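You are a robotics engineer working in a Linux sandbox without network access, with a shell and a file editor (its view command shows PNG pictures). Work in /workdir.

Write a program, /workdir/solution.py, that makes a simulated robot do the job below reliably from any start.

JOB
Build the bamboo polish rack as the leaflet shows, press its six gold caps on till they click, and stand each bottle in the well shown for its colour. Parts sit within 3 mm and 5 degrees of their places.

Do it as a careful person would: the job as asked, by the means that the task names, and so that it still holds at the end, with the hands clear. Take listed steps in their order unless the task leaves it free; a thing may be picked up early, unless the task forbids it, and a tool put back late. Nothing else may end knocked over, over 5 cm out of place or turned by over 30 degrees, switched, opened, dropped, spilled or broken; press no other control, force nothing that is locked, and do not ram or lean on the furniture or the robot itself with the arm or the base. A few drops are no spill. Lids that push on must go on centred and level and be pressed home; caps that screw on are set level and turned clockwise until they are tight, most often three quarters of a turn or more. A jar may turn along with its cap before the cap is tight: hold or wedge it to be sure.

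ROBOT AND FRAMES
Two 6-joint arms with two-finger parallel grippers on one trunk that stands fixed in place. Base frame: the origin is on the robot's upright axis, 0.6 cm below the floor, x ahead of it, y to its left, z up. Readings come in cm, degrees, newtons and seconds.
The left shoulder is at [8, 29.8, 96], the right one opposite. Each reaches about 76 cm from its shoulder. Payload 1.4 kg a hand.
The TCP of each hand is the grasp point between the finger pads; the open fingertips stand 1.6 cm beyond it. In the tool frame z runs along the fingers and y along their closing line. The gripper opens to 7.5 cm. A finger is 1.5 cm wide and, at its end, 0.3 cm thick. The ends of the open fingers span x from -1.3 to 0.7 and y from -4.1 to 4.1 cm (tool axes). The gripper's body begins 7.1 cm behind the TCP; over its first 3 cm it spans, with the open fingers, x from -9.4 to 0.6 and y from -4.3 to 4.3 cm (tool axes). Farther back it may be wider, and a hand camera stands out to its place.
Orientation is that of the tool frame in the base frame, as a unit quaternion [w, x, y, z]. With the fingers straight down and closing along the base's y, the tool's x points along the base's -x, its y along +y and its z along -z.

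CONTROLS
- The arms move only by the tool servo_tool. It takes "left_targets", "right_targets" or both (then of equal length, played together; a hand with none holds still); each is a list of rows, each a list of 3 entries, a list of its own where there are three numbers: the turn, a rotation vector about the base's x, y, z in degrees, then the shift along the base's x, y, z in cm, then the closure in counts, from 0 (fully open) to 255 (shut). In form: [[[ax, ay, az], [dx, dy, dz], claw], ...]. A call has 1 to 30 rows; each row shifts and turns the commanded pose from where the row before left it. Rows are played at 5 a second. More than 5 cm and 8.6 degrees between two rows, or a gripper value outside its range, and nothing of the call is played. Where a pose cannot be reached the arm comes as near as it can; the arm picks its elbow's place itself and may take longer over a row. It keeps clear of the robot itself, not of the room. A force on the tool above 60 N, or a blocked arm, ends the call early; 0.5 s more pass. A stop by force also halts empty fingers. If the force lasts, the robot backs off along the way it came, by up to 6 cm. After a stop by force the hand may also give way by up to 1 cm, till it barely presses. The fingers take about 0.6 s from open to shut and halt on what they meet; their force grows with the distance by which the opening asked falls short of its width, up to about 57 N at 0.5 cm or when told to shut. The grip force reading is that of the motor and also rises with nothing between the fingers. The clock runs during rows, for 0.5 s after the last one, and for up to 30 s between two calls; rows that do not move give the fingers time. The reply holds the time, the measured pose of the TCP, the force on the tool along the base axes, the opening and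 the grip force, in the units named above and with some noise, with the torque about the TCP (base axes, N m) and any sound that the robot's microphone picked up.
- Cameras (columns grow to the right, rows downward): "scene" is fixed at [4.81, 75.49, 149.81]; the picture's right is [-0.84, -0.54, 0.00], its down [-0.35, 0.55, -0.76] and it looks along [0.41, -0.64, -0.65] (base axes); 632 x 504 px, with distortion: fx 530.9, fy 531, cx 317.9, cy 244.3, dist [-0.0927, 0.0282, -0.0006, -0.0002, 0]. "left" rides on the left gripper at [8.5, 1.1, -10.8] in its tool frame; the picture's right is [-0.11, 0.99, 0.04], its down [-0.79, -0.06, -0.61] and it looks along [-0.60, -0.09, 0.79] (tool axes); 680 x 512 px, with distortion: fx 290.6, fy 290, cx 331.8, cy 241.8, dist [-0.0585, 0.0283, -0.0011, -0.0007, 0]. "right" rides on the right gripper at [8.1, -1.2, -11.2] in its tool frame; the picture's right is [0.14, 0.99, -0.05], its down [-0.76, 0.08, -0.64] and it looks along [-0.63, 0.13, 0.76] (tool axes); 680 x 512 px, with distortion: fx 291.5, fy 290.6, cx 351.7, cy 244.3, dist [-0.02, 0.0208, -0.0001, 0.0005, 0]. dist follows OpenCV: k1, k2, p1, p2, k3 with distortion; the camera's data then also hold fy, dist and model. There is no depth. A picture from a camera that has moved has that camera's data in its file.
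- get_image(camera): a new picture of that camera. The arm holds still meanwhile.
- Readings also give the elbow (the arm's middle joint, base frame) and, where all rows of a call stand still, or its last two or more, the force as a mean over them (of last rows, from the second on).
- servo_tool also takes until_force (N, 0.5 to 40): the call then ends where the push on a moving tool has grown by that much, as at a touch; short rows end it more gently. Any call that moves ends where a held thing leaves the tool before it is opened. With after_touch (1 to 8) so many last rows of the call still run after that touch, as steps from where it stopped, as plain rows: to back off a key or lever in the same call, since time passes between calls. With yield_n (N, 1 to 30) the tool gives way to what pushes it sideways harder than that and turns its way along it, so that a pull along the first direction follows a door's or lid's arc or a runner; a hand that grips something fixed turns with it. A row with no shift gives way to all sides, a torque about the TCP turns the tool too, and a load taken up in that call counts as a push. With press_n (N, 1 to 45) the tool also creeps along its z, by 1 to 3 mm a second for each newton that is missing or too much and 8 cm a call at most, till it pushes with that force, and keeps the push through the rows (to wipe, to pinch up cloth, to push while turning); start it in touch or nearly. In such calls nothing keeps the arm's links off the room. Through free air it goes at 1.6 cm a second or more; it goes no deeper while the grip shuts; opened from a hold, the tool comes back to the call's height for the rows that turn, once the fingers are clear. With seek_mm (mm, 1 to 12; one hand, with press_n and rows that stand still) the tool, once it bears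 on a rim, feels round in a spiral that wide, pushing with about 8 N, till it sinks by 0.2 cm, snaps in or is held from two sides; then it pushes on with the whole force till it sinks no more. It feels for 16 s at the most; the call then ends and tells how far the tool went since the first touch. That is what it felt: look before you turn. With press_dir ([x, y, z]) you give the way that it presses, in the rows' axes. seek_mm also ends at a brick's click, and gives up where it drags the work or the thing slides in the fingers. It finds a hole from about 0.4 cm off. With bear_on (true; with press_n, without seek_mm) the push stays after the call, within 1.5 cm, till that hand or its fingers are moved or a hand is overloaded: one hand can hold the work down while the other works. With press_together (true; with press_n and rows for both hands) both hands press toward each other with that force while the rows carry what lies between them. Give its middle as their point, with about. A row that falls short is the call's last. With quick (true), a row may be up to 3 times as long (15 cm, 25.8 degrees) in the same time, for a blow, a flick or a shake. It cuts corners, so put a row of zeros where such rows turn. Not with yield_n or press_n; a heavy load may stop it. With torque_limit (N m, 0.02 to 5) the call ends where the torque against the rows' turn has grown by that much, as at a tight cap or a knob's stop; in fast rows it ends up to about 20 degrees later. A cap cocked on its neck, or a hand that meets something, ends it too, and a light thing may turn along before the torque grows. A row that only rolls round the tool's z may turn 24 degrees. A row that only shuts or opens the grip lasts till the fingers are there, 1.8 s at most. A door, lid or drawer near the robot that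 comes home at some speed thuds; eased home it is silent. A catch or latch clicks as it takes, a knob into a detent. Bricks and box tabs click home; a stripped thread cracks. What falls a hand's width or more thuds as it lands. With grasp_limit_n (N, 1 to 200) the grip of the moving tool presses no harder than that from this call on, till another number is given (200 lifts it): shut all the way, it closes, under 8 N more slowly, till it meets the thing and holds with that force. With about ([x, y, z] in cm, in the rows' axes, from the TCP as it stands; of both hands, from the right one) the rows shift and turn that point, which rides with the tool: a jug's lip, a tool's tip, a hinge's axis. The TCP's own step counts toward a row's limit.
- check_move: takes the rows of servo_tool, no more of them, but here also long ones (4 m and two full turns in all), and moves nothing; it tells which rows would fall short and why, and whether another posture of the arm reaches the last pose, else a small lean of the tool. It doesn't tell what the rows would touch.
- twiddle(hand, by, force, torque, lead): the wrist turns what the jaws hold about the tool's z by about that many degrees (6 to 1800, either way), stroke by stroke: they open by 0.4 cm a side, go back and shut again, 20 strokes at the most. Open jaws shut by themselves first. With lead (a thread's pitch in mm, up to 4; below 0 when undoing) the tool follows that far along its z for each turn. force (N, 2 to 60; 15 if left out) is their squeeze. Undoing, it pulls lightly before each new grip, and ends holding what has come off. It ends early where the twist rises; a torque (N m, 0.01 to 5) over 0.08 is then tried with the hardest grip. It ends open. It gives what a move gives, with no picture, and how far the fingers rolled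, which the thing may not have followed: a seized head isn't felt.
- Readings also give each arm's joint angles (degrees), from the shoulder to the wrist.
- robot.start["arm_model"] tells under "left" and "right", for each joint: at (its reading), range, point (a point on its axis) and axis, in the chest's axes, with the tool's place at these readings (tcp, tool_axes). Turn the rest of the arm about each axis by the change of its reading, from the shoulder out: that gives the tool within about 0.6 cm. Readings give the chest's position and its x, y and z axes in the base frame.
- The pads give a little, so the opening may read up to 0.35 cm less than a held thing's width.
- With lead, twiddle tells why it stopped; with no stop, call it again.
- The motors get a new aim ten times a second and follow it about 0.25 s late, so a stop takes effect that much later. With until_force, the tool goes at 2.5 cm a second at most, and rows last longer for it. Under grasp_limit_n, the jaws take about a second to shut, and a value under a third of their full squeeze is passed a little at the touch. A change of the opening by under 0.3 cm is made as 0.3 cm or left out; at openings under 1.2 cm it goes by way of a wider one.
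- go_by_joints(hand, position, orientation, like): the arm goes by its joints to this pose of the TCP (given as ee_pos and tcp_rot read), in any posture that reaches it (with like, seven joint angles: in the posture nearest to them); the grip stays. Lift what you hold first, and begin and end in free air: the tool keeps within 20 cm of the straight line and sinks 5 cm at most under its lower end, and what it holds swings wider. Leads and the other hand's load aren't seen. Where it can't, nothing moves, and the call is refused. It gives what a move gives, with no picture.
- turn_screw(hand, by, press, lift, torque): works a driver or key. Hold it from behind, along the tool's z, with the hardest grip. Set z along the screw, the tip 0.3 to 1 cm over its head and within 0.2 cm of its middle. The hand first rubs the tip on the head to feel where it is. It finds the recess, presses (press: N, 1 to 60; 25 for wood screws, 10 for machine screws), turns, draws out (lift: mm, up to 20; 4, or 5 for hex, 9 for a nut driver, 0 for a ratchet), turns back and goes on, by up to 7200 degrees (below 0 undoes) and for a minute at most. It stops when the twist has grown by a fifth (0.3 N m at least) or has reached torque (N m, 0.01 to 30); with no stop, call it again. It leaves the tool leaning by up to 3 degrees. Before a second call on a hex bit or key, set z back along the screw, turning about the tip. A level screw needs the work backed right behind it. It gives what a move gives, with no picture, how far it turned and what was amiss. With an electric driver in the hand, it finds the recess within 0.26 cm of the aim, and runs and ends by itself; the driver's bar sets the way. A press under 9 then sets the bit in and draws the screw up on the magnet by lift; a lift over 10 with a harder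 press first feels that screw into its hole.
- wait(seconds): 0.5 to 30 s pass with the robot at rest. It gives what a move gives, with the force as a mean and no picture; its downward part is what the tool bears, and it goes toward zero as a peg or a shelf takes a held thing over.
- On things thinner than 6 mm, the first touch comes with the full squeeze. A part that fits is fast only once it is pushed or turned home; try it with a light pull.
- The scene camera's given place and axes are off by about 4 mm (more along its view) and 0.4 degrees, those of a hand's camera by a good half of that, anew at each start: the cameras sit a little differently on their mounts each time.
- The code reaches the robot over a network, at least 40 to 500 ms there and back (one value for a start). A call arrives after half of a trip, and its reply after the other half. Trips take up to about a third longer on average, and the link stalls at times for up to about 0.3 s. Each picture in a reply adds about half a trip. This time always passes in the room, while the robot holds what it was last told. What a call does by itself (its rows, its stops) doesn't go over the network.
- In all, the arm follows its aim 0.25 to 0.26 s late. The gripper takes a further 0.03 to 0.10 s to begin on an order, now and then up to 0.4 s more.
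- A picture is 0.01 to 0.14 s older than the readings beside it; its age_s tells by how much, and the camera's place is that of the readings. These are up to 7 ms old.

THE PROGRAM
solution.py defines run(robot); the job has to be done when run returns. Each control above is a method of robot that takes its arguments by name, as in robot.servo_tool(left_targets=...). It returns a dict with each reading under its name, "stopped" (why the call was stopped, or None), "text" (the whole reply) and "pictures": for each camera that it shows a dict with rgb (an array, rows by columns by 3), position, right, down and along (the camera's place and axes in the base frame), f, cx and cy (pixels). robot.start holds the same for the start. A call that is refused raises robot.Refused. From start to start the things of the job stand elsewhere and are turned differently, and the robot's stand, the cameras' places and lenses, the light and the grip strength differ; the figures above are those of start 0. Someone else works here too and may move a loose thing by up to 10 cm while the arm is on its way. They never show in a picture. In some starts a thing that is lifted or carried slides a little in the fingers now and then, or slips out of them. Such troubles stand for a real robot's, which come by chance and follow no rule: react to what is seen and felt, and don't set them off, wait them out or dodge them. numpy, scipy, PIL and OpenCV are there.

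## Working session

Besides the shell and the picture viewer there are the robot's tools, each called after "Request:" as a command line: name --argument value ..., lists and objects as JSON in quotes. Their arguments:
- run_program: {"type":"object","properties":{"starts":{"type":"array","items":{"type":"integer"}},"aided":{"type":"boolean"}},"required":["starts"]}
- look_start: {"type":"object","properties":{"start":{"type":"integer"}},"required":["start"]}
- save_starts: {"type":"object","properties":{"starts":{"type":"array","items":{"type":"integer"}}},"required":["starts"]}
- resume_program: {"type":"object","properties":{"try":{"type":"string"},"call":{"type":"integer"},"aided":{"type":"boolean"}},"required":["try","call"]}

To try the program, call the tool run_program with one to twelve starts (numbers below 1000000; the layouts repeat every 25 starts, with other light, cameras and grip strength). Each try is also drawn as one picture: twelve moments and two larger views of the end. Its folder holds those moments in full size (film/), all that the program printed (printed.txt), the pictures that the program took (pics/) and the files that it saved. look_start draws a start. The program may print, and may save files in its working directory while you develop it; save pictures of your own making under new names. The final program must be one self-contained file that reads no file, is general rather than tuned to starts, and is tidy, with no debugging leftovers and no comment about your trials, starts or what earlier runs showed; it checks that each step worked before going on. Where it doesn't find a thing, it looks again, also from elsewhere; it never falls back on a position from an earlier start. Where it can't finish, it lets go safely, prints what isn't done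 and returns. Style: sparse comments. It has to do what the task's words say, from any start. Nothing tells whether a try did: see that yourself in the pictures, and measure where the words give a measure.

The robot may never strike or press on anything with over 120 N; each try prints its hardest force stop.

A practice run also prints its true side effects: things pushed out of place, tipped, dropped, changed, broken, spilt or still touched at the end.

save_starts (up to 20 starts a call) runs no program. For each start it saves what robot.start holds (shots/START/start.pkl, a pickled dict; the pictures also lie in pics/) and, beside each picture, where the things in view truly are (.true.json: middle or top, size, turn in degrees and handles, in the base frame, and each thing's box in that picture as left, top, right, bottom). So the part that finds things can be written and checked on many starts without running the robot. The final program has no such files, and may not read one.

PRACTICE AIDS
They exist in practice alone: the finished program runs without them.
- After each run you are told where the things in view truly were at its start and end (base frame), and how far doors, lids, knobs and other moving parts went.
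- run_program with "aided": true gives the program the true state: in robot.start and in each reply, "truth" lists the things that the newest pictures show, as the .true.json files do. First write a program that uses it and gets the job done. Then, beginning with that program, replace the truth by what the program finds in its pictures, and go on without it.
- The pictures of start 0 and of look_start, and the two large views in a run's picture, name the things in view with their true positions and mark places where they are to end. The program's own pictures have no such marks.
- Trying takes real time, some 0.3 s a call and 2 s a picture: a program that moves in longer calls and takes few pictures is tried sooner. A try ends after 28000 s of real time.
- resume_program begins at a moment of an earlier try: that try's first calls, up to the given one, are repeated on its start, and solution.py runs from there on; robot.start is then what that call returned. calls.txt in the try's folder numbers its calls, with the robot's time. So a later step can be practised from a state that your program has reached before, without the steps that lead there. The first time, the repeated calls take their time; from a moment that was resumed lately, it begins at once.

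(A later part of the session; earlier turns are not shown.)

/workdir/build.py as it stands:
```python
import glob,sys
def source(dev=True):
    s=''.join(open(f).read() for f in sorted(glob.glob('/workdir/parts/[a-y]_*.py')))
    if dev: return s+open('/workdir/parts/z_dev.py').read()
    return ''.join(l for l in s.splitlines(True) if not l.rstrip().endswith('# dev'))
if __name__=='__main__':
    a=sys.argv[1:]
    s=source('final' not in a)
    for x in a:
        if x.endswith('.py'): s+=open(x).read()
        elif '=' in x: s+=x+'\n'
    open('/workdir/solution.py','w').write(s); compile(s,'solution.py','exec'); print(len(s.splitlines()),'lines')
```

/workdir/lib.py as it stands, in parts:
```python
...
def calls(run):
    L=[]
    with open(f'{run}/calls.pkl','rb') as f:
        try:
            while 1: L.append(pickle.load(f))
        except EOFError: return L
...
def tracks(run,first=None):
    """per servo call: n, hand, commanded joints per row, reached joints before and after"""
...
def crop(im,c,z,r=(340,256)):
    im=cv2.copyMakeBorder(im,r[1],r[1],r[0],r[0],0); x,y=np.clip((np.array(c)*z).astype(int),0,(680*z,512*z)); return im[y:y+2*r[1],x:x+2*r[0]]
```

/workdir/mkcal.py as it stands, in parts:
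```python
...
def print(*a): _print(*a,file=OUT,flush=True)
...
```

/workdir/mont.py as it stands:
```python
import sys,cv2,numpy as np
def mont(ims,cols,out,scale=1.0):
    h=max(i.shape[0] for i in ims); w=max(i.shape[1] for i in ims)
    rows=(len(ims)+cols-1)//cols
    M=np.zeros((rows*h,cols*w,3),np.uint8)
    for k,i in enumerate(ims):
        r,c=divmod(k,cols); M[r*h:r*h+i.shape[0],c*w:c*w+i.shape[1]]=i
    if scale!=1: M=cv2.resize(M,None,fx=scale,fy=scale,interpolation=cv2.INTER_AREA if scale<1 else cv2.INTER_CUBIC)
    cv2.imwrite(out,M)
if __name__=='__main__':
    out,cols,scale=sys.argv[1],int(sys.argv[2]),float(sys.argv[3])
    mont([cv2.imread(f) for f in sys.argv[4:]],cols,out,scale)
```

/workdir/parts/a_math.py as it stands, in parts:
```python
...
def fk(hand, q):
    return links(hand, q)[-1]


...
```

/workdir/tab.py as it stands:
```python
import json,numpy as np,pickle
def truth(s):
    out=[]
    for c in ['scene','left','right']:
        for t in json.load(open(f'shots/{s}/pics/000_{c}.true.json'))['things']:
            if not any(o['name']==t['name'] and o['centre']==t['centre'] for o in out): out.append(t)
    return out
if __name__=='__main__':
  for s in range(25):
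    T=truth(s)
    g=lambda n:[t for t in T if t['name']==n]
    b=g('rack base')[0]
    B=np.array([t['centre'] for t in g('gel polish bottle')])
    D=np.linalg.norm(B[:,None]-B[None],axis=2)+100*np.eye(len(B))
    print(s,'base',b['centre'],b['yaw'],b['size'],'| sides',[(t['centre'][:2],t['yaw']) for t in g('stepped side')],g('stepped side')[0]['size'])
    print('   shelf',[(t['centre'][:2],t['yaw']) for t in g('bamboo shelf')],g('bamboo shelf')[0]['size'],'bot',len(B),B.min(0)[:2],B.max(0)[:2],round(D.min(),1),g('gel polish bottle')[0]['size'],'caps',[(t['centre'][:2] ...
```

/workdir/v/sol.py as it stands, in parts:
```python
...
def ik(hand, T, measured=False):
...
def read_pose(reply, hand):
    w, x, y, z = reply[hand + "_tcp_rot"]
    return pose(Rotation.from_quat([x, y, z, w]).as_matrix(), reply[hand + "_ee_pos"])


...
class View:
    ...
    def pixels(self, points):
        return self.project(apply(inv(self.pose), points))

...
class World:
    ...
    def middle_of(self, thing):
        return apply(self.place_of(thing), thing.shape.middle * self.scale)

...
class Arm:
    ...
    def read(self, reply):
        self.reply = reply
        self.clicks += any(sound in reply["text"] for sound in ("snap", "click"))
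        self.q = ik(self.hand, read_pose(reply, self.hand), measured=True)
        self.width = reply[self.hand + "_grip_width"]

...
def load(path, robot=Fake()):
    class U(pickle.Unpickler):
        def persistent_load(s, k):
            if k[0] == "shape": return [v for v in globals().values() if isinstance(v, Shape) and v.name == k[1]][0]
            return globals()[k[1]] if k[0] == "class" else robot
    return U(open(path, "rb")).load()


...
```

```bash
cd /workdir && f(){ grep -E "DROP|TROUBLE|refound|RAKE|CARRY|ASIDE| grip |GONE|resync" runs/048_start$1/out.txt | awk '/DROP|TROUBLE/{p=1} p' | sed -E 's/np.float64//g; s/ +/ /g; s/array//g' | grep -v -E "before grip (0.[89]|1.0)|grip (4.|0.9|1.0|1.1)" | head -$2 | cut -c1-150; }; echo == 73; f 73 36; echo == 74; f 74 50; cat parts/b_shapes.py | sed -n 60,135p
```

```text
== 73
[111] TROUBLE a part isn't where it was
[118] refound base 0 [42.39 16.24 0.8 ] [45.56 9.91 -0.04] 0.14 1.36
[125] grip 1.65 1.67 58.8
[140] grip 1.65 1.67 59.3
[148] CARRY side 4 [1] left tilt 10 [0. 2.2 3.53] 0.47 0.33 True
[164] CARRY side 5 [-1] left tilt 30 [0. 2.2 3.53] 1.44 0.19 True
[187] CARRY shelf 2 [0] right tilt 20 [-2.39 0. 1.02] 0.45 0.48 True
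[209] CARRY shelf 3 [1] right tilt 30 [0. 0. 1.07] 0.75 0.84 True
[217] TROUBLE the right arm was stopped: stopped in row 5 (right hand): the held thing left the tool; the commanded pose is now the measured one
[225] refound shelf 3 [ 47.28 -19.24 15.42] [ 47.44 -19.49 -0.01] 0.04 1.43
[225] CARRY shelf 3 [1] right tilt 30 [0. 0. 1.07] 0.75 0.85 True
[241] CARRY shelf 1 [2] right tilt 40 [-2.38 0. 1.1 ] 1.09 0.68 True
[260] CARRY cap 16 [2, -1] right tilt 24 [0. 0. 1.09] 0.02 0.17 False
[265] grip 1.39 1.53 59.1
[268] TEXT DROP cap [45.78 -2.05 7.89] [([75.8, -22.0, 75.1], 0)]
[268] TROUBLE dropped
[276] refound cap 16 [46.01 -1.83 6.72] [53.2 -1.53 0.08] 0.35 1.32
[282] refound posture [0.84 0.81] 0.9 210
[282] CARRY cap 16 [2, -1] left tilt 47 [0. 0. 1.15] 1.8 0.33 False
[291] grip 0.0 1.53 41.5
[292] TROUBLE the cap wasn't gripped
[294] resync left [ 0.06 -2.44 -1.09 2.4 -0.96 0.69]
[294] TROUBLE the left arm fell short
[297] resync left [ 2.74 -4.1 6.65 -4.78 -0.3 4.1 ]
[297] TROUBLE the left arm fell short
[304] refound cap 16 [53.06 -1.61 0.74] [53.67 -1.88 0.02] 0.34 1.28
[311] refound posture [0.82 0.81] 0.9 210
[311] CARRY cap 16 [2, -1] left tilt 47 [0. 0. 1.15] 1.82 0.35 False
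[314] resync left [ 0.14 3.77 -9.79 6.45 -2.75 -0.93]
[314] TROUBLE the left arm fell short
[315] CARRY cap 16 [2, -1] left tilt 47 [0. 0. 1.15] 1.82 0.35 False
[323] grip 0.0 1.53 45.1
[324] TROUBLE the cap wasn't gripped
[332] refound cap 16 [53.5 -1.98 0.72] [54.29 -1.98 0.05] 0.17 1.28
[339] refound posture [0.83 0.83] 0.87 210
[339] CARRY cap 16 [2, -1] left tilt 47 [0. 0. 1.15] 1.82 0.33 False
== 74
[73] TEXT DROP bottle [45.46 19.41 17.83] [([41.0, 5.9, 77.1], 79)]
[73] TROUBLE dropped
[81] refound tumbled? 0.9 []
[89] refound tumbled? 0.9 []
[127] refound tumbled? 0.9 []
[127] TROUBLE a bottle wasn't found again
[137] grip 1.68 1.7 53.4
[152] grip 1.68 1.7 54.3
[160] CARRY side 4 [1] left tilt 30 [0. 2.24 3.6 ] 0.91 0.42 False
[177] CARRY side 4 [1] right tilt 10 [0. 2.24 3.6 ] 0.4 0.2 True
[217] CARRY side 5 [-1] left tilt 30 [0. 4.86 6.27] 0.25 0.14 False
[232] CARRY side 5 [-1] left tilt 10 [0. 2.24 3.6 ] 0.56 0.33 True
[250] CARRY shelf 2 [0] right tilt 10 [0. 0. 0.95] 0.44 0.41 True
[268] CARRY shelf 1 [1] right tilt 10 [0. 0. 0.95] 0.32 0.38 True
[287] CARRY shelf 3 [2] right tilt 10 [0. 0. 0.95] 0.36 0.36 True
[306] CARRY cap 20 [2, -1] right tilt 24 [0. 0. 1.09] 0.23 0.43 True
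[312] grip 1.4 1.56 53.9
[315] TEXT DROP cap [45.13 0.41 18.04] [([68.3, -42.2, 75.8], 0)]
[315] TROUBLE dropped
[323] refound tumbled? 0.9 [(([45. , -3.86, 9.97]), 88, (1.06))]
[323] refound cap 20 [45.8 0.84 17. ] [45. -3.86 9.97] 87.53 1.06
[330] refound posture [0.46 0.43] 0.58 105
[330] RAKE cap [44.88 -5.05 10.72] 58.0 [-0.1 -0.45 0.7 ]
[332] before grip 0.29 0.0
[332] TROUBLE a part isn't where it was
[339] refound tumbled? 0.9 [(([45.5 , -5.31, 9.67]), 90, (1.03))]
[339] refound cap 20 [44.88 -5.05 9.95] [45.5 -5.31 9.67] 89.74 1.03
[345] refound posture [0.48 0.46] 0.63 150
[345] RAKE cap [45.28 -4.55 10.35] 58.0 [-0.1 -0.45 0.7 ]
[347] before grip 0.64 0.01
[359] refound tumbled? 0.9 [(([44.86, -1.19, 9.71]), 85, (1.11))]
[359] refound cap 20 [41.08 -7.28 9.59] [44.86 -1.19 9.71] 85.14 1.11
[365] refound posture [0.5 0.45] 0.68 150
[365] RAKE cap [44.91 0.23 10.39] 60.0 [-0.1 0.45 0.7 ]
[368] before grip 0.54 0.99
[381] refound tumbled? 0.9 [(([35.67, -5.77, 4.52]), 78, (1.08))]
[381] refound cap 20 [40.56 2.35 9.62] [35.67 -5.77 4.52] 78.28 1.08
[388] refound posture [0.53 0.52] 0.73 315
[388] RAKE cap [35.69 -5.9 5.37] 48.0 [-0.1 0.45 0.7 ]
[390] before grip 0.71 0.38
[403] refound tumbled? 0.9 [(([35.53, -6.16, 4.71]), 90, (1.1))]
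[403] refound cap 20 [32.19 -9.01 4.61] [35.53 -6.16 4.71] 89.86 1.1
[409] refound posture [0.57 0.55] 0.69 135
[409] RAKE cap [35.3 -6.18 5.38] 46.0 [-0.1 0.45 0.7 ]
[423] refound tumbled? 0.9 [(([35.23, -1.85, 5.03]), 97, (1.19))]
[423] refound cap 20 [31.66 -9.39 4.62] [35.23 -1.85 5.03] 97.12 1.19
[429] refound posture [0.46 0.41] 0.56 105
[429] CARRY cap 20 [2, -1] right tilt 51 [0. 0. 1.14] 3.75 0.04 False
[431] before grip 0.42 0.95
[436] grip 0.0 1.56 38.2
        found = [self.edges]
        for foot, profile in self.turned:
            sight = unit(eye - foot - UP * profile[:, 1].mean())
            across = unit([-sight[1], sight[0] + 1e-6, 0])
            k = np.diff(profile[:, 1]).argmax()
            for side in (-across, across):
                found.append(line(*(foot + r * side + z * UP for r, z in profile[k:k + 2])))
            count = int(3 + 4 * profile[k, 0]) if len(self.turned) > 1 else 11
            a = (np.arange(2 * count)[:, None] + 0.5) * np.pi / count
            out = np.cos(a) * across + np.sin(a) * np.cross(sight, across)
            flat = np.hypot(out[:, 0], out[:, 1])
            r, z = profile[(np.c_[flat, out[:, 2]] @ profile.T).argmax(1)].T
            found.append(np.c_[foot + np.c_[out[:, :2] * (r / flat)[:, None], z], np.cross(out, sight)])
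        found = np.vstack(found)
        return found[:, :3], found[:, 3:]

    def blocks(self, points, eye):
        """Which points have this shape between them and the eye."""
        start = points[:, None] - self.centres
        way = (eye - points)[:, None] + 1e-9
        halves = self.halves - np.where(self.is_round, 0.15 * self.halves[:, 0], 0.03)[:, None]
        halves[self.is_round, 2] -= 0.2 * self.halves[self.is_round, 0]
        a, b = (-halves - start) / way, (halves - start) / way
        enter, leave = np.maximum(np.minimum(a, b).max(2), 0), np.minimum(np.maximum(a, b).min(2), 1)
        nearest = np.clip(-(start * way)[..., :2].sum(2) / (way[..., :2] ** 2).sum(2), enter, leave)
        passes = np.linalg.norm((start + nearest[..., None] * way)[..., :2], axis=2) > halves[:, 0]
        return ((leave > enter) & ~(passes & self.is_round)).any(1)

    def distance(self, points):
        d = np.abs(points[:, None] - self.centres)
        d[:, self.is_round, 0] = np.hypot(d[:, self.is_round, 0], d[:, self.is_round, 1])
        d[:, self.is_round, 1] = 0
        d -= self.halves
        return (np.linalg.norm(np.maximum(d, 0), axis=2) + np.minimum(d.max(2), 0)).min(1)


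def make_side():
    outline, boxes, pegs, core = [(-0.6, 7.5, 0), (-0.6, -7.5, 0)], [], [], []
    for y, top in zip(ROW_Y, STEP_TOP):
        outline += [(-0.6, y - 2.5, top), (-0.6, y + 2.5, top)]
        boxes.append(((-0.6, y - 2.5, 0), (0.6, 7.5, top)))
        pegs.append((y, [(PEG_RADIUS, top), (PEG_RADIUS, top + PEG_HEIGHT - 0.1), (PEG_RADIUS - 0.1, top + PEG_HEIGHT)]))
        core += [(0, y + dy, z) for dy in (-2.2, -0.7, 0.7, 2.2) for z in np.arange(top - 0.3, 1, -2.2)]
        core.append((0, y, top + 1.6))
    lying = [pose(ry(a), (0, 0, 0.6)) for a in (-90, 90)]
    return Shape("side", 360, {"wood": np.array(core)}, [shift(0, 0, HOLDER_TOP), pose()] + lying,
                 boxes, pegs, [prism(outline, (1.2, 0, 0))])


SIDE = make_side()
BASE = Shape("base", 180, {"wood": lattice(np.linspace(-11.2, 11.2, 8), np.linspace(-8.4, 8.4, 6), [1.3])}, [pose()],
             [((-11.8, -9, 0), (11.8, 9, BASE_TOP))], (),
             [prism(oblong(11.8, 9), (0, 0, BASE_TOP))] + [loop(oblong(0.655, 7.56, BASE_TOP, x)) for x in (-SLOT_X, SLOT_X)])
SHELF = Shape("shelf", 180, {"wood": lattice(np.linspace(-10.4, 10.4, 12), (-2, 2), [0.8])}, [pose()],
              [((-10.8, -2.35, 0), (10.8, 2.35, SHELF_TOP))], (),
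              [prism(oblong(10.8, 2.35), (0, 0, SHELF_TOP))] + [ring((x, 0, SHELF_TOP), 0.345, 8) for x in (-SLOT_X, SLOT_X)]
              + [ring((x, 0, SHELF_TOP), 1.515, 14) for x in WELL_X])
CAP = Shape("cap", 0, {"wood": np.vstack([ring((0, 0, z), 0.35, 4)[:, :3] for z in (0.5, 1.0)])},
            [pose()], turned=[(0, [(0.785, 0), (0.785, 1.1), (0.63, 1.37), (0.3, 1.51), (0, 1.55)])])
BOTTLE = Shape("bottle", 0, {"dark": np.vstack([ring((0, 0, z), 0.35, 4)[:, :3] for z in (4.3, 5.1)]),
                             "colour": np.vstack([ring((0, 0, z), 1.0, 5)[:, :3] for z in (0.8, 2.0)])},
               [pose(), pose(ry(90), (0, 0, 1.4))],
               turned=[(0, [(1.28, 0), (1.43, 0.25), (1.43, 2.9), (1.22, 3.35), (0.8, 3.6)]), (0, [(0.8, 3.85), (0.7, 6.9)])],
               edges=[ring((0, 0, 6.95), 0.56, 8)])
HOLDER_RAILS = Shape("rails", 180, {}, [], [((-1.3, -5.0, -0.5), (1.3, 5.0, 1.1))])


def finger_pieces(width):
    """Convex pieces of the gripper in the tool frame."""
    levels = [(1.6, -0.5, 0.3), (-1.0, -2.3, 0.75), (-5.3, -7.1, 2.4), (-7.1, -8.6, 2.4)]
    pieces = []
    for side in (-1, 1):
        slices = [side * np.array([0, width / 2, 0]) + [(0.6, 0, z), (0.6, side * out, z), (far, 0, z), (far, side * out, z)]
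                  for z, far, out in levels]
        pieces += [np.vstack(pair) for pair in zip(slices, slices[1:])]
    return pieces + [lattice((-9.4, 0.6), (-4.6, 4.6), (-6.2, -10.5))]
```

```bash
cd /workdir && for f in runs/*/out.txt; do n=$(grep -c -E "\] CARRY|\] ASIDE" $f); s=$(awk '/\] CARRY|\] ASIDE/{n++; w=$3} /TROUBLE.*left the tool|^Trouble.*left the tool|Trouble: .*left the tool/{printf "OUT#%d(%s) ", n, w} /  slid/{ if ($3>0.35) printf "slid#%d(%s,%s) ", n, w,$3} /isn.t where/{printf "moved#%d(%s) ", n, w}' $f); [ $n -gt 2 ] && echo -n "$(basename $(dirname $f)):$n $s| "; done; echo; cat parts/c_view.py | sed -n 1,125p
```

```text
017_start10:3 moved#3(shelf) moved#3(shelf) | 018_start10:4 | 021_start10:6 | 026_start10:5 | 027_start10:4 | 038_start10:6 | 041_start10:8 | 042_start0:3 | 043_start0:17 OUT#7(shelf) | 043_start3:12 | 044_start19:13 moved#1(side) moved#3(side) | 044_start3:14 | 044_start5:18 slid#9(shelf,0.42) moved#18(cap) | 046_start30:29 | 046_start43:25 | 046_start44:23 | 046_start6:23 | 047_start52:22 moved#7(cap) | 047_start54:26 moved#10(cap) moved#16(cap) | 047_start57:13 slid#1(side,0.38) slid#1(side,0.37) | 047_start58:21 | 047_start59:21 moved#0() | 047_start61:13 | 047_start63:14 | 047_start64:22 | 047_start65:22 slid#5(shelf,0.76) | 048_start63:10 OUT#10(cap) | 048_start67:10 moved#10(shelf) moved#10(shelf) moved#10(shelf) | 048_start70:17 | 048_start71:17 | 048_start72:7 slid#1(side,1.04) | 048_start73:14 moved#2(bottle) slid#4(side,0.96) OUT#6(shelf) | 048_start74:18 moved#9(cap) | 


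# ---------------------------------------------------------------- pictures

class View:
    """One picture from a hand camera, with the joint readings that it was taken at."""

    def __init__(self, hand, picture, q, width):
        self.hand, self.q, self.width = hand, q, width
        self.focal = np.array([picture["f"], picture.get("fy", picture["f"])])
        self.centre = np.array([picture["cx"], picture["cy"]])
        self.dist = np.array(picture.get("dist", np.zeros(5)), float)
        self.rgb = np.asarray(picture["rgb"], np.uint8)
        self.size = np.array(self.rgb.shape[1::-1])
        self.play = np.zeros(6)
        self.pose = self.clear = self.barely_clear = self.grey = None
        self.cache, self.fits = {}, {}

    def project(self, points):
        """Pixels of points given in the camera's frame."""
        z = np.maximum(points[..., 2], 0.05)
        x, y = points[..., 0] / z, points[..., 1] / z
        r = np.minimum(x * x + y * y, 4)
        k1, k2, p1, p2 = self.dist[:4]
        gain = 1 + k1 * r + k2 * r * r + np.clip(2 * (p1 * y + p2 * x), -0.1, 0.1)
        return np.stack([x * gain + p2 * r, y * gain + p1 * r], -1) * self.focal + self.centre

    def pixels(self, points):
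        return self.project(apply(inv(self.pose), points))

    def rays(self, uv):
        camera = np.array([[self.focal[0], 0, self.centre[0]], [0, self.focal[1], self.centre[1]], [0, 0, 1]])
        flat = cv2.undistortPoints(np.asarray(uv, float).reshape(-1, 1, 2), camera, self.dist)[:, 0]
        return np.c_[flat, np.ones(len(flat))]

    def cover(self, hulls, grow):
        """Mask of convex pieces given in the camera's frame."""
        mask = np.zeros(self.rgb.shape[:2], np.uint8)
        for hull in hulls:
            if hull[:, 2].min() > 1:
                cv2.fillConvexPoly(mask, cv2.convexHull(self.project(hull).round().astype(np.int32)), 1)
        return cv2.dilate(mask, np.ones((2 * grow + 1, 2 * grow + 1), np.uint8)) > 0

    def hide_gripper(self, camera_in_tool):
        pieces = finger_pieces(self.width) + [lattice((-8, -0.5), (-4, 4), (-10, -14))]
        uncovered = ~self.cover([apply(inv(camera_in_tool), piece) for piece in pieces], 0)
        margin = cv2.distanceTransform(np.pad(uncovered[1:-1, 1:-1], 1).astype(np.uint8), cv2.DIST_C, 3)
        self.clear, self.barely_clear = margin > 4, margin > 1

    def at(self, image, uv, *layer):
        column, row = (np.clip(uv[..., k] + 0.5, 0, self.size[k] - 1).astype(int) for k in (0, 1))
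        return image[(*layer, row, column)]

    def kept(self, key, make):
        if key not in self.cache:
            self.cache[key] = make()
        return self.cache[key]

    @functools.lru_cache(1)
    def smooth(self):
        return cv2.GaussianBlur(self.rgb.astype(np.float32), (0, 0), 0.7)

    @functools.lru_cache(1)
    def gilding(self):
        """The picture without its grey, in which gold stands out from the table and from shadows."""
        return cv2.transform(self.smooth(), np.tile((0.9, 0, -0.9 * np.exp(self.grey[0] + self.grey[1])), (3, 1)))

    def tones(self):
        """Logarithms of red to green, green to blue and brightness."""
        r, g, b = cv2.split(np.log(self.smooth() + 4))
        return np.dstack([r - g, g - b, np.maximum(np.maximum(r, g), b)])

    def paint(self, name):
        """1 where the picture shows that paint, -1 where it doesn't, 0 where the gripper is in the way."""
        def make():
            red, yellow, light = cv2.split(self.tones() - self.grey.astype(np.float32))
            tint = np.hypot(red, yellow)
            dark = (light < -0.6) & (tint < 0.25 - 0.15 * np.minimum(light + 1, 0))
            if name == "wood":
                match = (red > 0.03) & (red < 0.55) & (yellow > 0.2) & (red + yellow > 0.36) & (yellow > 0.9 * red)
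            elif name == "dark":
                # From overhead, a bottle's coloured top hides its black cap.
                below = ring((0, 0, -100), 48, 24)[:, :3] @ self.pose[:3, :3]
                return (2 * dark.astype(np.int8) - 1) * (self.clear & ~self.cover([np.maximum(below, (-999, -999, 5))], 0))
            elif name == "table":
                match = (tint < 0.13) & (light > -0.55) & (light < 0.35)
            else:
                match = ~dark
            return (2 * match.astype(np.int8) - 1) * self.clear
        return self.kept(name, make)

    def votes(self, name, points, mask):
        uv = self.pixels(points)
        return self.at(self.paint(name), uv).astype(int) * self.at(mask, uv)

    def edge_distances(self, golden):
        """For six directions of an edge's normal, the distance to the nearest such edge."""
        def make():
            dx, dy = (cv2.Sobel(self.gilding() if golden else self.smooth(), cv2.CV_32F, *order) for order in ((1, 0), (0, 1)))
            rows, columns = np.nonzero(cv2.Canny(dx.astype(np.int16), dy.astype(np.int16), 35, 70, L2gradient=True))
            dx, dy = dx[rows, columns], dy[rows, columns]
            angle = np.arctan2(2 * (dx * dy).sum(1), (dx * dx - dy * dy).sum(1)) / 2 / RAD
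            maps = np.ones((6, *self.rgb.shape[:2]), np.uint8)
            for k, layer in enumerate(maps):
                alike = np.abs(wrap(angle - 30 * k, 180)) < 27
                layer[rows[alike], columns[alike]] = 0
                layer[:] = np.minimum(4 * cv2.distanceTransform(layer, cv2.DIST_L2, 3), 255)
            return maps
        return self.kept(("edges", golden), make)

    def find_edges(self, uv, normal, reach, golden):
        """Offset along each normal to the most likely edge within reach, and whether there is one."""
        steps = np.arange(-np.ceil(reach.max()) - 1, np.ceil(reach.max()) + 1.01, 0.5)
        spots = uv[:, None] + steps[:, None] * normal[:, None]
        image, profile = self.gilding() if golden else self.smooth(), 0
        for aside in (-1.2, 0, 1.2):
            spot = (spots + aside * (normal[:, None, ::-1] * (1, -1))).astype(np.float32)
            profile = profile + cv2.remap(image, spot, None, cv2.INTER_CUBIC, borderMode=cv2.BORDER_REPLICATE) / 3
        slope = np.linalg.norm(profile[:, 2:] - profile[:, :-2], axis=2)
        before, here, after, steps = slope[:, :-2], slope[:, 1:-1], slope[:, 2:], steps[2:-2]
        peak = (here >= before) & (here > after) & (here > 6) & (np.abs(steps) <= reach[:, None])
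        score = peak * np.minimum(here, 25) * np.exp(-0.5 * (steps / (0.6 * reach[:, None])) ** 2)
        best = np.arange(len(uv)), score.argmax(1)
        bend = np.minimum(before[best] - 2 * here[best] + after[best], -1e-6)
        return steps[best[1]] + np.clip(0.25 * (before[best] - after[best]) / bend, -0.5, 0.5), score[best] > 0
```

```bash
cd /workdir && cat > t51.py <<'E'
from lib import *
for run,ns in [('048_start67',range(199,207)),('048_start71',(437,438,439)),('048_start73',(292,293,294,296,297,313,314)),('048_start63',(305,306,307,308))]:
    C={c[0]:c for c in calls('runs/'+run)}
    T={t[0]:t for t in tracks('runs/'+run)}
    for n in ns:
        if C[n][1]!='servo_tool': continue
        r=C[n][3]; h='left' if 'left_targets' in C[n][2] else 'right'
        ex=[l for l in r['text'].split('\n') if l.strip() and not l.startswith(("left_", "right_", "chest", "clock", "left joints", "right joints", "stops so far"))]
        print(run[-2:],n,h,len(C[n][2][h+'_targets']),'q',ik(h,read_pose(r,h),measured=True).round(1),'F',r[h+'_force'],str(ex)[:150])
E
python3 t51.py; sed -n '/\[198\] CARRY/,/\[204\]/p' runs/048_start67/out.txt | cut -c1-200
```

```text
67 199 left 11 q [ 10.4 -11.8 117.2  74.6  -0.4  10.5] F [0.9, 0.0, 1.0] []
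67 200 right 15 q [ 57.1  37.9  85.7  39.5  18.5 -20.1] F [-0.9, -4.8, 5.2] []
67 201 right 3 q [ 57.1  37.9  85.7  39.5  18.5 -20.1] F [-0.7, -4.0, 5.8] []
67 202 right 4 q [ 57.6  37.7  83.8  43.8  15.1 -20.2] F [1.5, -0.7, -0.7] []
67 203 right 3 q [ 57.6  37.8  83.8  43.7  15.1 -20.2] F [0.7, 0.0, -0.2] []
67 204 right 4 q [ 57.7  35.7  79.7  49.2  14.1 -20.3] F [-0.1, -1.9, -0.7] []
67 205 right 4 q [ 59.   37.   86.4  39.5  16.5 -19.9] F [-2.4, 2.1, 10.0] []
67 206 right 3 q [ 59.   37.   86.4  39.5  16.5 -19.9] F [-1.7, 2.6, 9.5] []
71 438 left 12 q [-63.3  53.2  43.9  56.1 -30.9 -38.7] F [1.2, -2.5, -0.2] []
71 439 left 3 q [-63.3  53.2  43.9  56.1 -30.9 -38.7] F [1.9, -0.7, 0.2] []
73 292 left 1 q [-51.4  69.8  60.9  28.9 -43.5 103.6] F [1.6, -1.9, 7.9] []
73 293 left 4 q [-51.4  68.4  62.4  29.8 -42.6 103. ] F [4.3, -7.0, -3.3] []
73 294 left 3 q [-51.4  68.5  62.2  30.  -42.6 102.9] F [0.4, -2.3, -0.9] []
73 296 left 23 q [  7.8  -7.8 110.8  79.2   0.3   6.5] F [1.8, -1.0, 0.1] []
73 297 left 3 q [  7.8  -7.8 110.8  79.2   0.3   6.5] F [0.8, -0.2, 0.6] []
73 313 left 23 q [-51.3  64.8  66.5  34.9 -40.1 103.5] F [2.6, -5.4, -0.6] []
73 314 left 3 q [-51.4  64.9  66.4  35.  -40.1 103.4] F [0.4, 0.2, 0.6] []
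63 305 right 21 q [ 19.2  43.  133.8 -70.3 -10.8  87.5] F [-2.4, -1.0, 6.6] []
63 306 right 3 q [ 19.2  43.  133.8 -70.3 -10.8  87.5] F [-2.3, -0.6, 7.0] []
63 307 right 4 q [ 19.3  38.8 135.9 -59.   -9.9  87.3] F [-0.6, -0.3, -0.8] []
63 308 right 3 q [ 19.2  38.8 135.8 -58.9 -10.1  87.3] F [0.2, 0.6, -0.5] []
[198] CARRY shelf 1 [1] right tilt 10 [-4.82  0.    0.95] 1.38 0.37 True
[201] resync right [ 0.79  1.9   1.55 -1.93 -4.39  0.27]
[201] TROUBLE the right arm fell short
[203] resync right [-0.52 -1.83 -1.83  1.58  3.34  0.05]
[203] TROUBLE the right arm fell short
[204] CARRY shelf 1 [1] right tilt 10 [-4.82  0.    0.95] 1.38 0.37 True
```

```bash
cd /workdir && cat > t51.py <<'E'
from lib import *
for run,ns in [('048_start71',(433,435,436,437,438,439,440,441)),('048_start73',range(283,299)),('048_start73',range(312,322))]:
    C={c[0]:c for c in calls('runs/'+run)}
    T={t[0]:t for t in tracks('runs/'+run)}
    for n in ns:
        if n in T and T[n][1]=='left':
            _,h,Q,a,b=T[n]; r=C[n][3]
            print(run[-2:],n,len(Q)-1,'cmd',Q[-1].round(1),'cmd-q',(Q[-1]-b).round(1),'dp',(fk(h,Q[-1])-fk(h,b))[:3,3].round(1),r['left_ee_pos'],r['clock'])
print(C[314][3]['text'][:300])
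E
python3 t51.py; sed -n 95,217p parts/a_math.py
```

```text
71 436 7 cmd [-33.8  57.8  34.   59.9  27.9  45.4] cmd-q [-0.1  2.8 -9.5  7.2  0.1 -0. ] dp [-0.  -0.1  1.8] [51.04, -6.01, 91.34] 693.8
71 438 12 cmd [-63.5  56.2  33.2  63.9 -31.3 -39.4] cmd-q [ -0.2   3.  -10.7   7.8  -0.4  -0.7] dp [-0.  -0.2  2.2] [36.45, -16.85, 92.51] 697.1
71 439 3 cmd [-63.5  56.2  33.2  63.9 -31.3 -39.4] cmd-q [ -0.2   3.  -10.7   7.8  -0.4  -0.7] dp [-0.  -0.2  2.2] [36.45, -16.85, 92.51] 698.3
73 284 24 cmd [-51.2  66.2  61.8  37.9 -43.1 104.2] cmd-q [-0.3  0.   0.5  0.4 -0.4 -0.2] dp [-0.4  0.1 -0.2] [51.64, -3.29, 80.61] 438.4
73 287 5 cmd [-51.4  70.5  61.8  33.6 -42.7 103.8] cmd-q [-0.2  1.2  0.5 -0.9  0.2 -0.5] dp [-0.4  0.1 -1.3] [51.46, -3.33, 78.01] 440.5
73 288 2 cmd [-51.5  71.1  62.   33.1 -42.5 103.5] cmd-q [-0.3  1.7  0.7 -1.5  0.6 -0.9] dp [-0.5  0.1 -1.8] [51.42, -3.36, 77.99] 441.5
73 289 2 cmd [-51.6  72.   62.2  32.4 -42.2 103.1] cmd-q [-0.3  2.4  0.9 -2.   1.1 -1.2] dp [-0.7  0.3 -2.7] [51.39, -3.41, 77.96] 442.5
73 290 2 cmd [-51.6  72.7  62.5  31.8 -41.7 102.7] cmd-q [-0.3  2.9  1.7 -3.1  1.6 -1.2] dp [-1.   0.4 -3.5] [51.39, -3.38, 77.89] 443.5
73 291 1 cmd [-51.6  72.7  62.5  31.8 -41.7 102.7] cmd-q [-0.2  2.8  1.5 -0.7  2.9 -0.9] dp [-1.3  0.7 -3.9] [51.76, -3.68, 78.28] 444.7
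73 292 1 cmd [-51.6  72.7  62.5  31.8 -41.7 102.7] cmd-q [-0.2  2.9  1.6  2.9  1.8 -0.9] dp [-1.9  1.6 -4.2] [52.35, -4.65, 78.58] 445.7
73 293 4 cmd [-51.7  67.8  62.5  30.6 -42.2 102.4] cmd-q [-0.3 -0.6  0.1  0.8  0.4 -0.6] dp [-0.3 -0.2  0.3] [51.94, -4.35, 78.79] 447.3
73 294 3 cmd [-51.7  67.8  62.5  30.6 -42.2 102.4] cmd-q [-0.2 -0.7  0.3  0.5  0.4 -0.5] dp [-0.2 -0.2  0.3] [51.89, -4.4, 78.77] 448.5
73 295 4 cmd [-51.8  64.4  61.8  34.8 -42.1 102.3] cmd-q [-0.3 -0.7 -0.2  1.1  0.4 -0.5] dp [-0.3 -0.3  0.5] [51.93, -4.46, 81.68] 449.9
73 296 23 cmd [  8.5  -8.3 110.9  80.    0.7   7.1] cmd-q [ 0.7 -0.6  0.1  0.8  0.4  0.6] dp [-0.4  0.1  0.2] [24.11, 32.91, 98.63] 455.2
73 297 3 cmd [  8.5  -8.3 110.9  80.    0.7   7.1] cmd-q [ 0.7 -0.6  0.1  0.8  0.4  0.6] dp [-0.4  0.1  0.2] [24.11, 32.91, 98.63] 456.4
73 298 3 cmd [ 11.6 -12.9 117.7  75.3   0.5  11.6] cmd-q [ 0.6 -0.9  0.4  0.   0.2  0.9] dp [-0.2  0.2  0.1] [22.72, 33.97, 97.12] 457.6
73 313 23 cmd [-51.7  65.   66.5  35.9 -40.5 103.2] cmd-q [-0.4  0.2 -0.   0.9 -0.4 -0.3] dp [-0.4  0.1 -0.2] [50.33, -2.92, 78.97] 489.8
73 314 3 cmd [-51.7  65.   66.5  35.9 -40.5 103.2] cmd-q [-0.3  0.1  0.   0.9 -0.3 -0.3] dp [-0.3  0.1 -0.1] [50.27, -2.95, 78.87] 491.0
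73 315 4 cmd [-51.8  61.6  65.2  40.2 -40.4 103.3] cmd-q [-0.4 -0.8  0.5  0.2 -0.4 -0.1] dp [-0.2 -0.2  0.6] [50.24, -3.03, 81.44] 492.4
73 316 3 cmd [-51.5  69.4  56.   42.6 -43.3 102.1] cmd-q [-0.1 -0.2  0.6  0.3 -0.3 -0.2] dp [-0.2  0.2 -0. ] [51.54, -3.81, 80.04] 496.8
73 319 5 cmd [-51.4  73.   57.3  37.6 -43.2 102.7] cmd-q [-0.1  1.4  0.6 -0.6 -0.2 -0.2] dp [-0.4  0.4 -1.4] [51.62, -3.74, 77.93] 498.8
73 320 2 cmd [-51.4  73.2  57.   37.6 -43.1 102.6] cmd-q [-0.1  1.6  0.3 -0.4 -0.2 -0.5] dp [-0.4  0.4 -1.5] [51.65, -3.73, 77.89] 499.9
73 321 2 cmd [-51.3  73.2  56.6  37.7 -43.1 102.3] cmd-q [ 0.   1.3  0.9 -1.5  0.2 -0.5] dp [-0.3  0.3 -1.5] [51.64, -3.75, 78.0] 500.9
clock: 491.0
left_ee_pos: [50.27, -2.95, 78.87]
left_tcp_rot: [-0.049, 0.901, 0.243, 0.355]
left_force: [0.4, 0.2, 0.6]
left_mean force: [-0.17, -0.28, 0.19]
left_ft_torque: [0.03, -0.01, -0.01]
left_grip_width: 3.0
left_grasp_force: 0.1
left_joint angles: [51.4, 64.9, 0.0, 66.5, 35.0, 130.1, -103.5

def nudge(twist):
    """The pose for a small motion: rotation vector, then shift."""
    return pose(rot(twist[:3]), twist[3:])


def nudges(twists):
    poses = np.tile(np.eye(4), (len(twists), 1, 1))
    poses[:, :3, :3] = Rotation.from_rotvec(twists[:, :3] * RAD).as_matrix()
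    poses[:, :3, 3] = twists[:, 3:]
    return poses


def twist_of(T):
    return np.r_[rotvec(T[:3, :3]), T[:3, 3]]


def adjoint(T):
    """Turns a twist in the frame T into the same motion in the frame that T is given in."""
    R, (x, y, z) = T[:3, :3], T[:3, 3]
    A = np.zeros((6, 6))
    A[:3, :3] = A[3:, 3:] = R
    A[3:, :3] = RAD * np.array([[0, -z, y], [z, 0, -x], [-y, x, 0]]) @ R
    return A


def blend(A, B, share):
    return A @ nudge(twist_of(inv(A) @ B) * share)


def distance_to_line(points, a, b):
    along = np.clip((points - a) @ (b - a) / ((b - a) @ (b - a)), 0, 1)
    return np.linalg.norm(points - a - along[:, None] * (b - a), axis=1)


def lattice(*axes):
    return np.stack(np.meshgrid(*axes, indexing="ij"), -1).reshape(-1, len(axes)).astype(float)


# ---------------------------------------------------------------- arm kinematics

SIGN = {"left": 1.0, "right": -1.0}
UPPER_ARM, FOREARM, WRIST, HAND, HAND_OFFSET, ELBOW_BEND = 26.4, 25.23, 7.39, 16.66, 4.42, 13.76
LOW_LIMIT = np.array([-100, -40, 22, -86, -85, -115.0])
HIGH_LIMIT = np.array([100, 110, 165, 86, 85, 115.0])
BODY_BALLS = np.array([(x, side * y, z, radius) for side in (-1, 1)
                       for x, y, z, radius in [(0.2, 3.8, 0.5, 1.8), (-3, 2.3, -5.9, 5.9), (8.9, 1.2, -11.8, 1.9), (-4.4, 1, -18, 5)]])
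WRIST_MOTOR, WRIST_MOTOR_RADIUS = (-7.3, 0, WRIST), 4.5


def mount_of(hand):
    return np.array([6.0, 30.0 * SIGN[hand], 96.0])


def links(hand, q):
    """Frames of upper arm, forearm, wrist, hand and tool; q is azimuth, shoulder, elbow, pitch, yaw, roll."""
    upper = pose(rz(q[0]), mount_of(hand)) @ pose(ry(q[1]), (2.0, 0, 0))
    fore = upper @ pose(ry(q[2] - ELBOW_BEND), (0, 0, UPPER_ARM))
    wrist = fore @ pose(ry(q[3] + ELBOW_BEND), (0, 0, FOREARM))
    palm = wrist @ pose(rx(q[4]) @ rz(q[5]), (0, 0, WRIST))
    return upper, fore, wrist, palm, palm @ shift(HAND_OFFSET, 0, HAND)


def fk(hand, q):
    return links(hand, q)[-1]


def jacobian(hand, q):
    """The twist about the arm's mount that a degree of each joint gives the tool."""
    upper, fore, wrist, palm, _ = np.array(links(hand, q))[:, :3]
    axes = np.array([UP, upper[:, 1], fore[:, 1], wrist[:, 1], wrist[:, 0], palm[:, 2]])
    points = np.array([mount_of(hand), upper[:, 3], fore[:, 3], wrist[:, 3], palm[:, 3], palm[:, 3]]) - mount_of(hand)
    return np.hstack([axes, np.cross(points, axes) * RAD]).T


def ik(hand, T, measured=False):
    w = apply(T, (-HAND_OFFSET, 0, -HAND)) - mount_of(hand)
    azimuth = np.arctan2(w[1], w[0]) / RAD
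    M = rz(-azimuth) @ T[:3, :3]
    pitch = np.arctan2(M[0, 2], M[2, 2]) % (2 * np.pi)
    r, z = np.hypot(w[0], w[1]) - 2.0 - WRIST * np.sin(pitch), w[2] - WRIST * np.cos(pitch)
    cosine = (r * r + z * z - UPPER_ARM ** 2 - FOREARM ** 2) / (2 * UPPER_ARM * FOREARM)
    if abs(cosine) >= 1 and not measured:
        return None
    bend = np.arccos(np.clip(cosine, -1, 0.9999))
    shoulder = (np.arctan2(r, z) - np.arctan2(FOREARM * np.sin(bend), UPPER_ARM + FOREARM * cosine)) / RAD
    elbow = bend / RAD + ELBOW_BEND
    return np.array([azimuth, shoulder, elbow, pitch / RAD - shoulder - elbow,
                     np.arcsin(np.clip(-M[1, 2], -1, 1)) / RAD, np.arctan2(M[1, 0], M[1, 1]) / RAD])


def within_limits(q, margin=0.0):
    return q is not None and np.minimum(q - LOW_LIMIT, HIGH_LIMIT - q).min() > margin


def body_gap(q):
    """Room between the hand and the robot's trunk, its own arm and the parked one, less the controller's margins."""
    upper, fore, wrist, _, tool = links("left", q)
    points, mount = np.vstack([apply(tool, BODY_BALLS[:, :3]), apply(wrist, WRIST_MOTOR)]), mount_of("left")
    x, y, z = (points - mount).T
    trunk = np.linalg.norm(np.maximum([x - 9.8, np.abs(z + 13.9) - 3.1], 0), axis=0)
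    parked = np.linalg.norm(np.maximum([x - 30, 58.5 - np.abs(y), -1 - z], 0), axis=0)
    column = distance_to_line(points, mount - 12 * UP, mount + 0.6 * UP) - 5.6
    own = distance_to_line(points, upper[:3, 3], fore[:3, 3]) - 3
    return (np.min([trunk, parked, column, own], 0) - np.r_[BODY_BALLS[:, 3], WRIST_MOTOR_RADIUS]).min()


def gravity_load(q):
    """Torque of the arm's own weight on the shoulder, elbow, pitch and yaw joints, in kg m."""
    upper, fore, pitch, yaw = np.array([q[1], q[1] + q[2] - ELBOW_BEND, q[1] + q[2] + q[3], q[4]]) * RAD
    wrist = 0.144 * np.sin(pitch)
    elbow = wrist + 0.505 * np.sin(fore)
    return np.array([elbow + 0.845 * np.sin(upper), elbow, wrist, 0.08 * np.sin(yaw) * np.cos(pitch)])


def tool_rot(heading, tilt, roll=0.0):
    """Fingers down, then tilted so that they point toward the heading."""
    return rz(heading) @ ry(180 - tilt) @ rz(roll)


def read_pose(reply, hand):
    w, x, y, z = reply[hand + "_tcp_rot"]
    return pose(Rotation.from_quat([x, y, z, w]).as_matrix(), reply[hand + "_ee_pos"])
```

```bash
cd /workdir && cat > t52.py <<'E'
from lib import *
import re
ims=[]
for run,ns in [('048_start73',(282,311)),('048_start70',(292,348)),('048_start72',(296,360)),('048_start63',(334,)),('048_start71',(418,494))]:
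    for n in ns:
        b,cap,views=load(f'runs/{run}/state/{n}_examine.pkl'); w=b.world
        row=[]
        for v in (views+views+views)[:3]:
            c=v.pixels(w.middle_of(cap)); im=cv2.resize(v.rgb[...,::-1],None,fx=3,fy=3,interpolation=cv2.INTER_CUBIC)
            row.append(crop(im,c,3,(75,75)).copy())
        cv2.putText(row[0],run[-2:]+' '+str(n),(2,14),0,.5,(255,255,255)); ims.append(np.hstack(row))
cv2.imwrite('v/m.png',np.vstack([np.hstack(ims[k:k+3]) for k in (0,3,6)]))
M=[]
for f in glob.glob('runs/04[67]*/out.txt'):
    M+=[np.linalg.norm([float(x) for x in m.split()]) for m in re.findall(r'trim \[([^\]]*)\]',open(f).read())]
print(len(M),np.percentile(M,[50,90,99,99.9,100]))
T=[t for t in tracks('runs/048_start71') if t[1]=='left']
print([(t[0],round((fk('left',t[2][-1])-fk('left',t[4]))[2,3],1)) for t in T[::5] if t[4] is not None].__repr__().replace('np.float64',''))
E
python3 t52.py
```

```text
1136 [0.14 0.29 0.51 0.74 0.75]
[(2, (-0.1)), (13, (0.1)), (23, (0.0)), (66, (-0.2)), (74, (-0.2)), (82, (-0.3)), (88, (-0.1)), (94, (0.2)), (101, (0.7)), (146, (1.9)), (174, (2.5)), (182, (2.1)), (187, (2.5)), (193, (1.6)), (202, (1.8)), (208, (2.1)), (216, (1.5)), (221, (2.5)), (229, (1.9)), (234, (2.1)), (376, (1.7)), (386, (1.9)), (396, (1.9)), (450, (1.6)), (466, (2.1)), (476, (1.7)), (522, (1.8)), (528, (1.6)), (558, (1.9)), (567, (1.7)), (572, (2.0)), (602, (1.6)), (611, (1.6)), (619, (1.9)), (670, (2.1)), (678, (1.7)), (685, (1.8))]
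```

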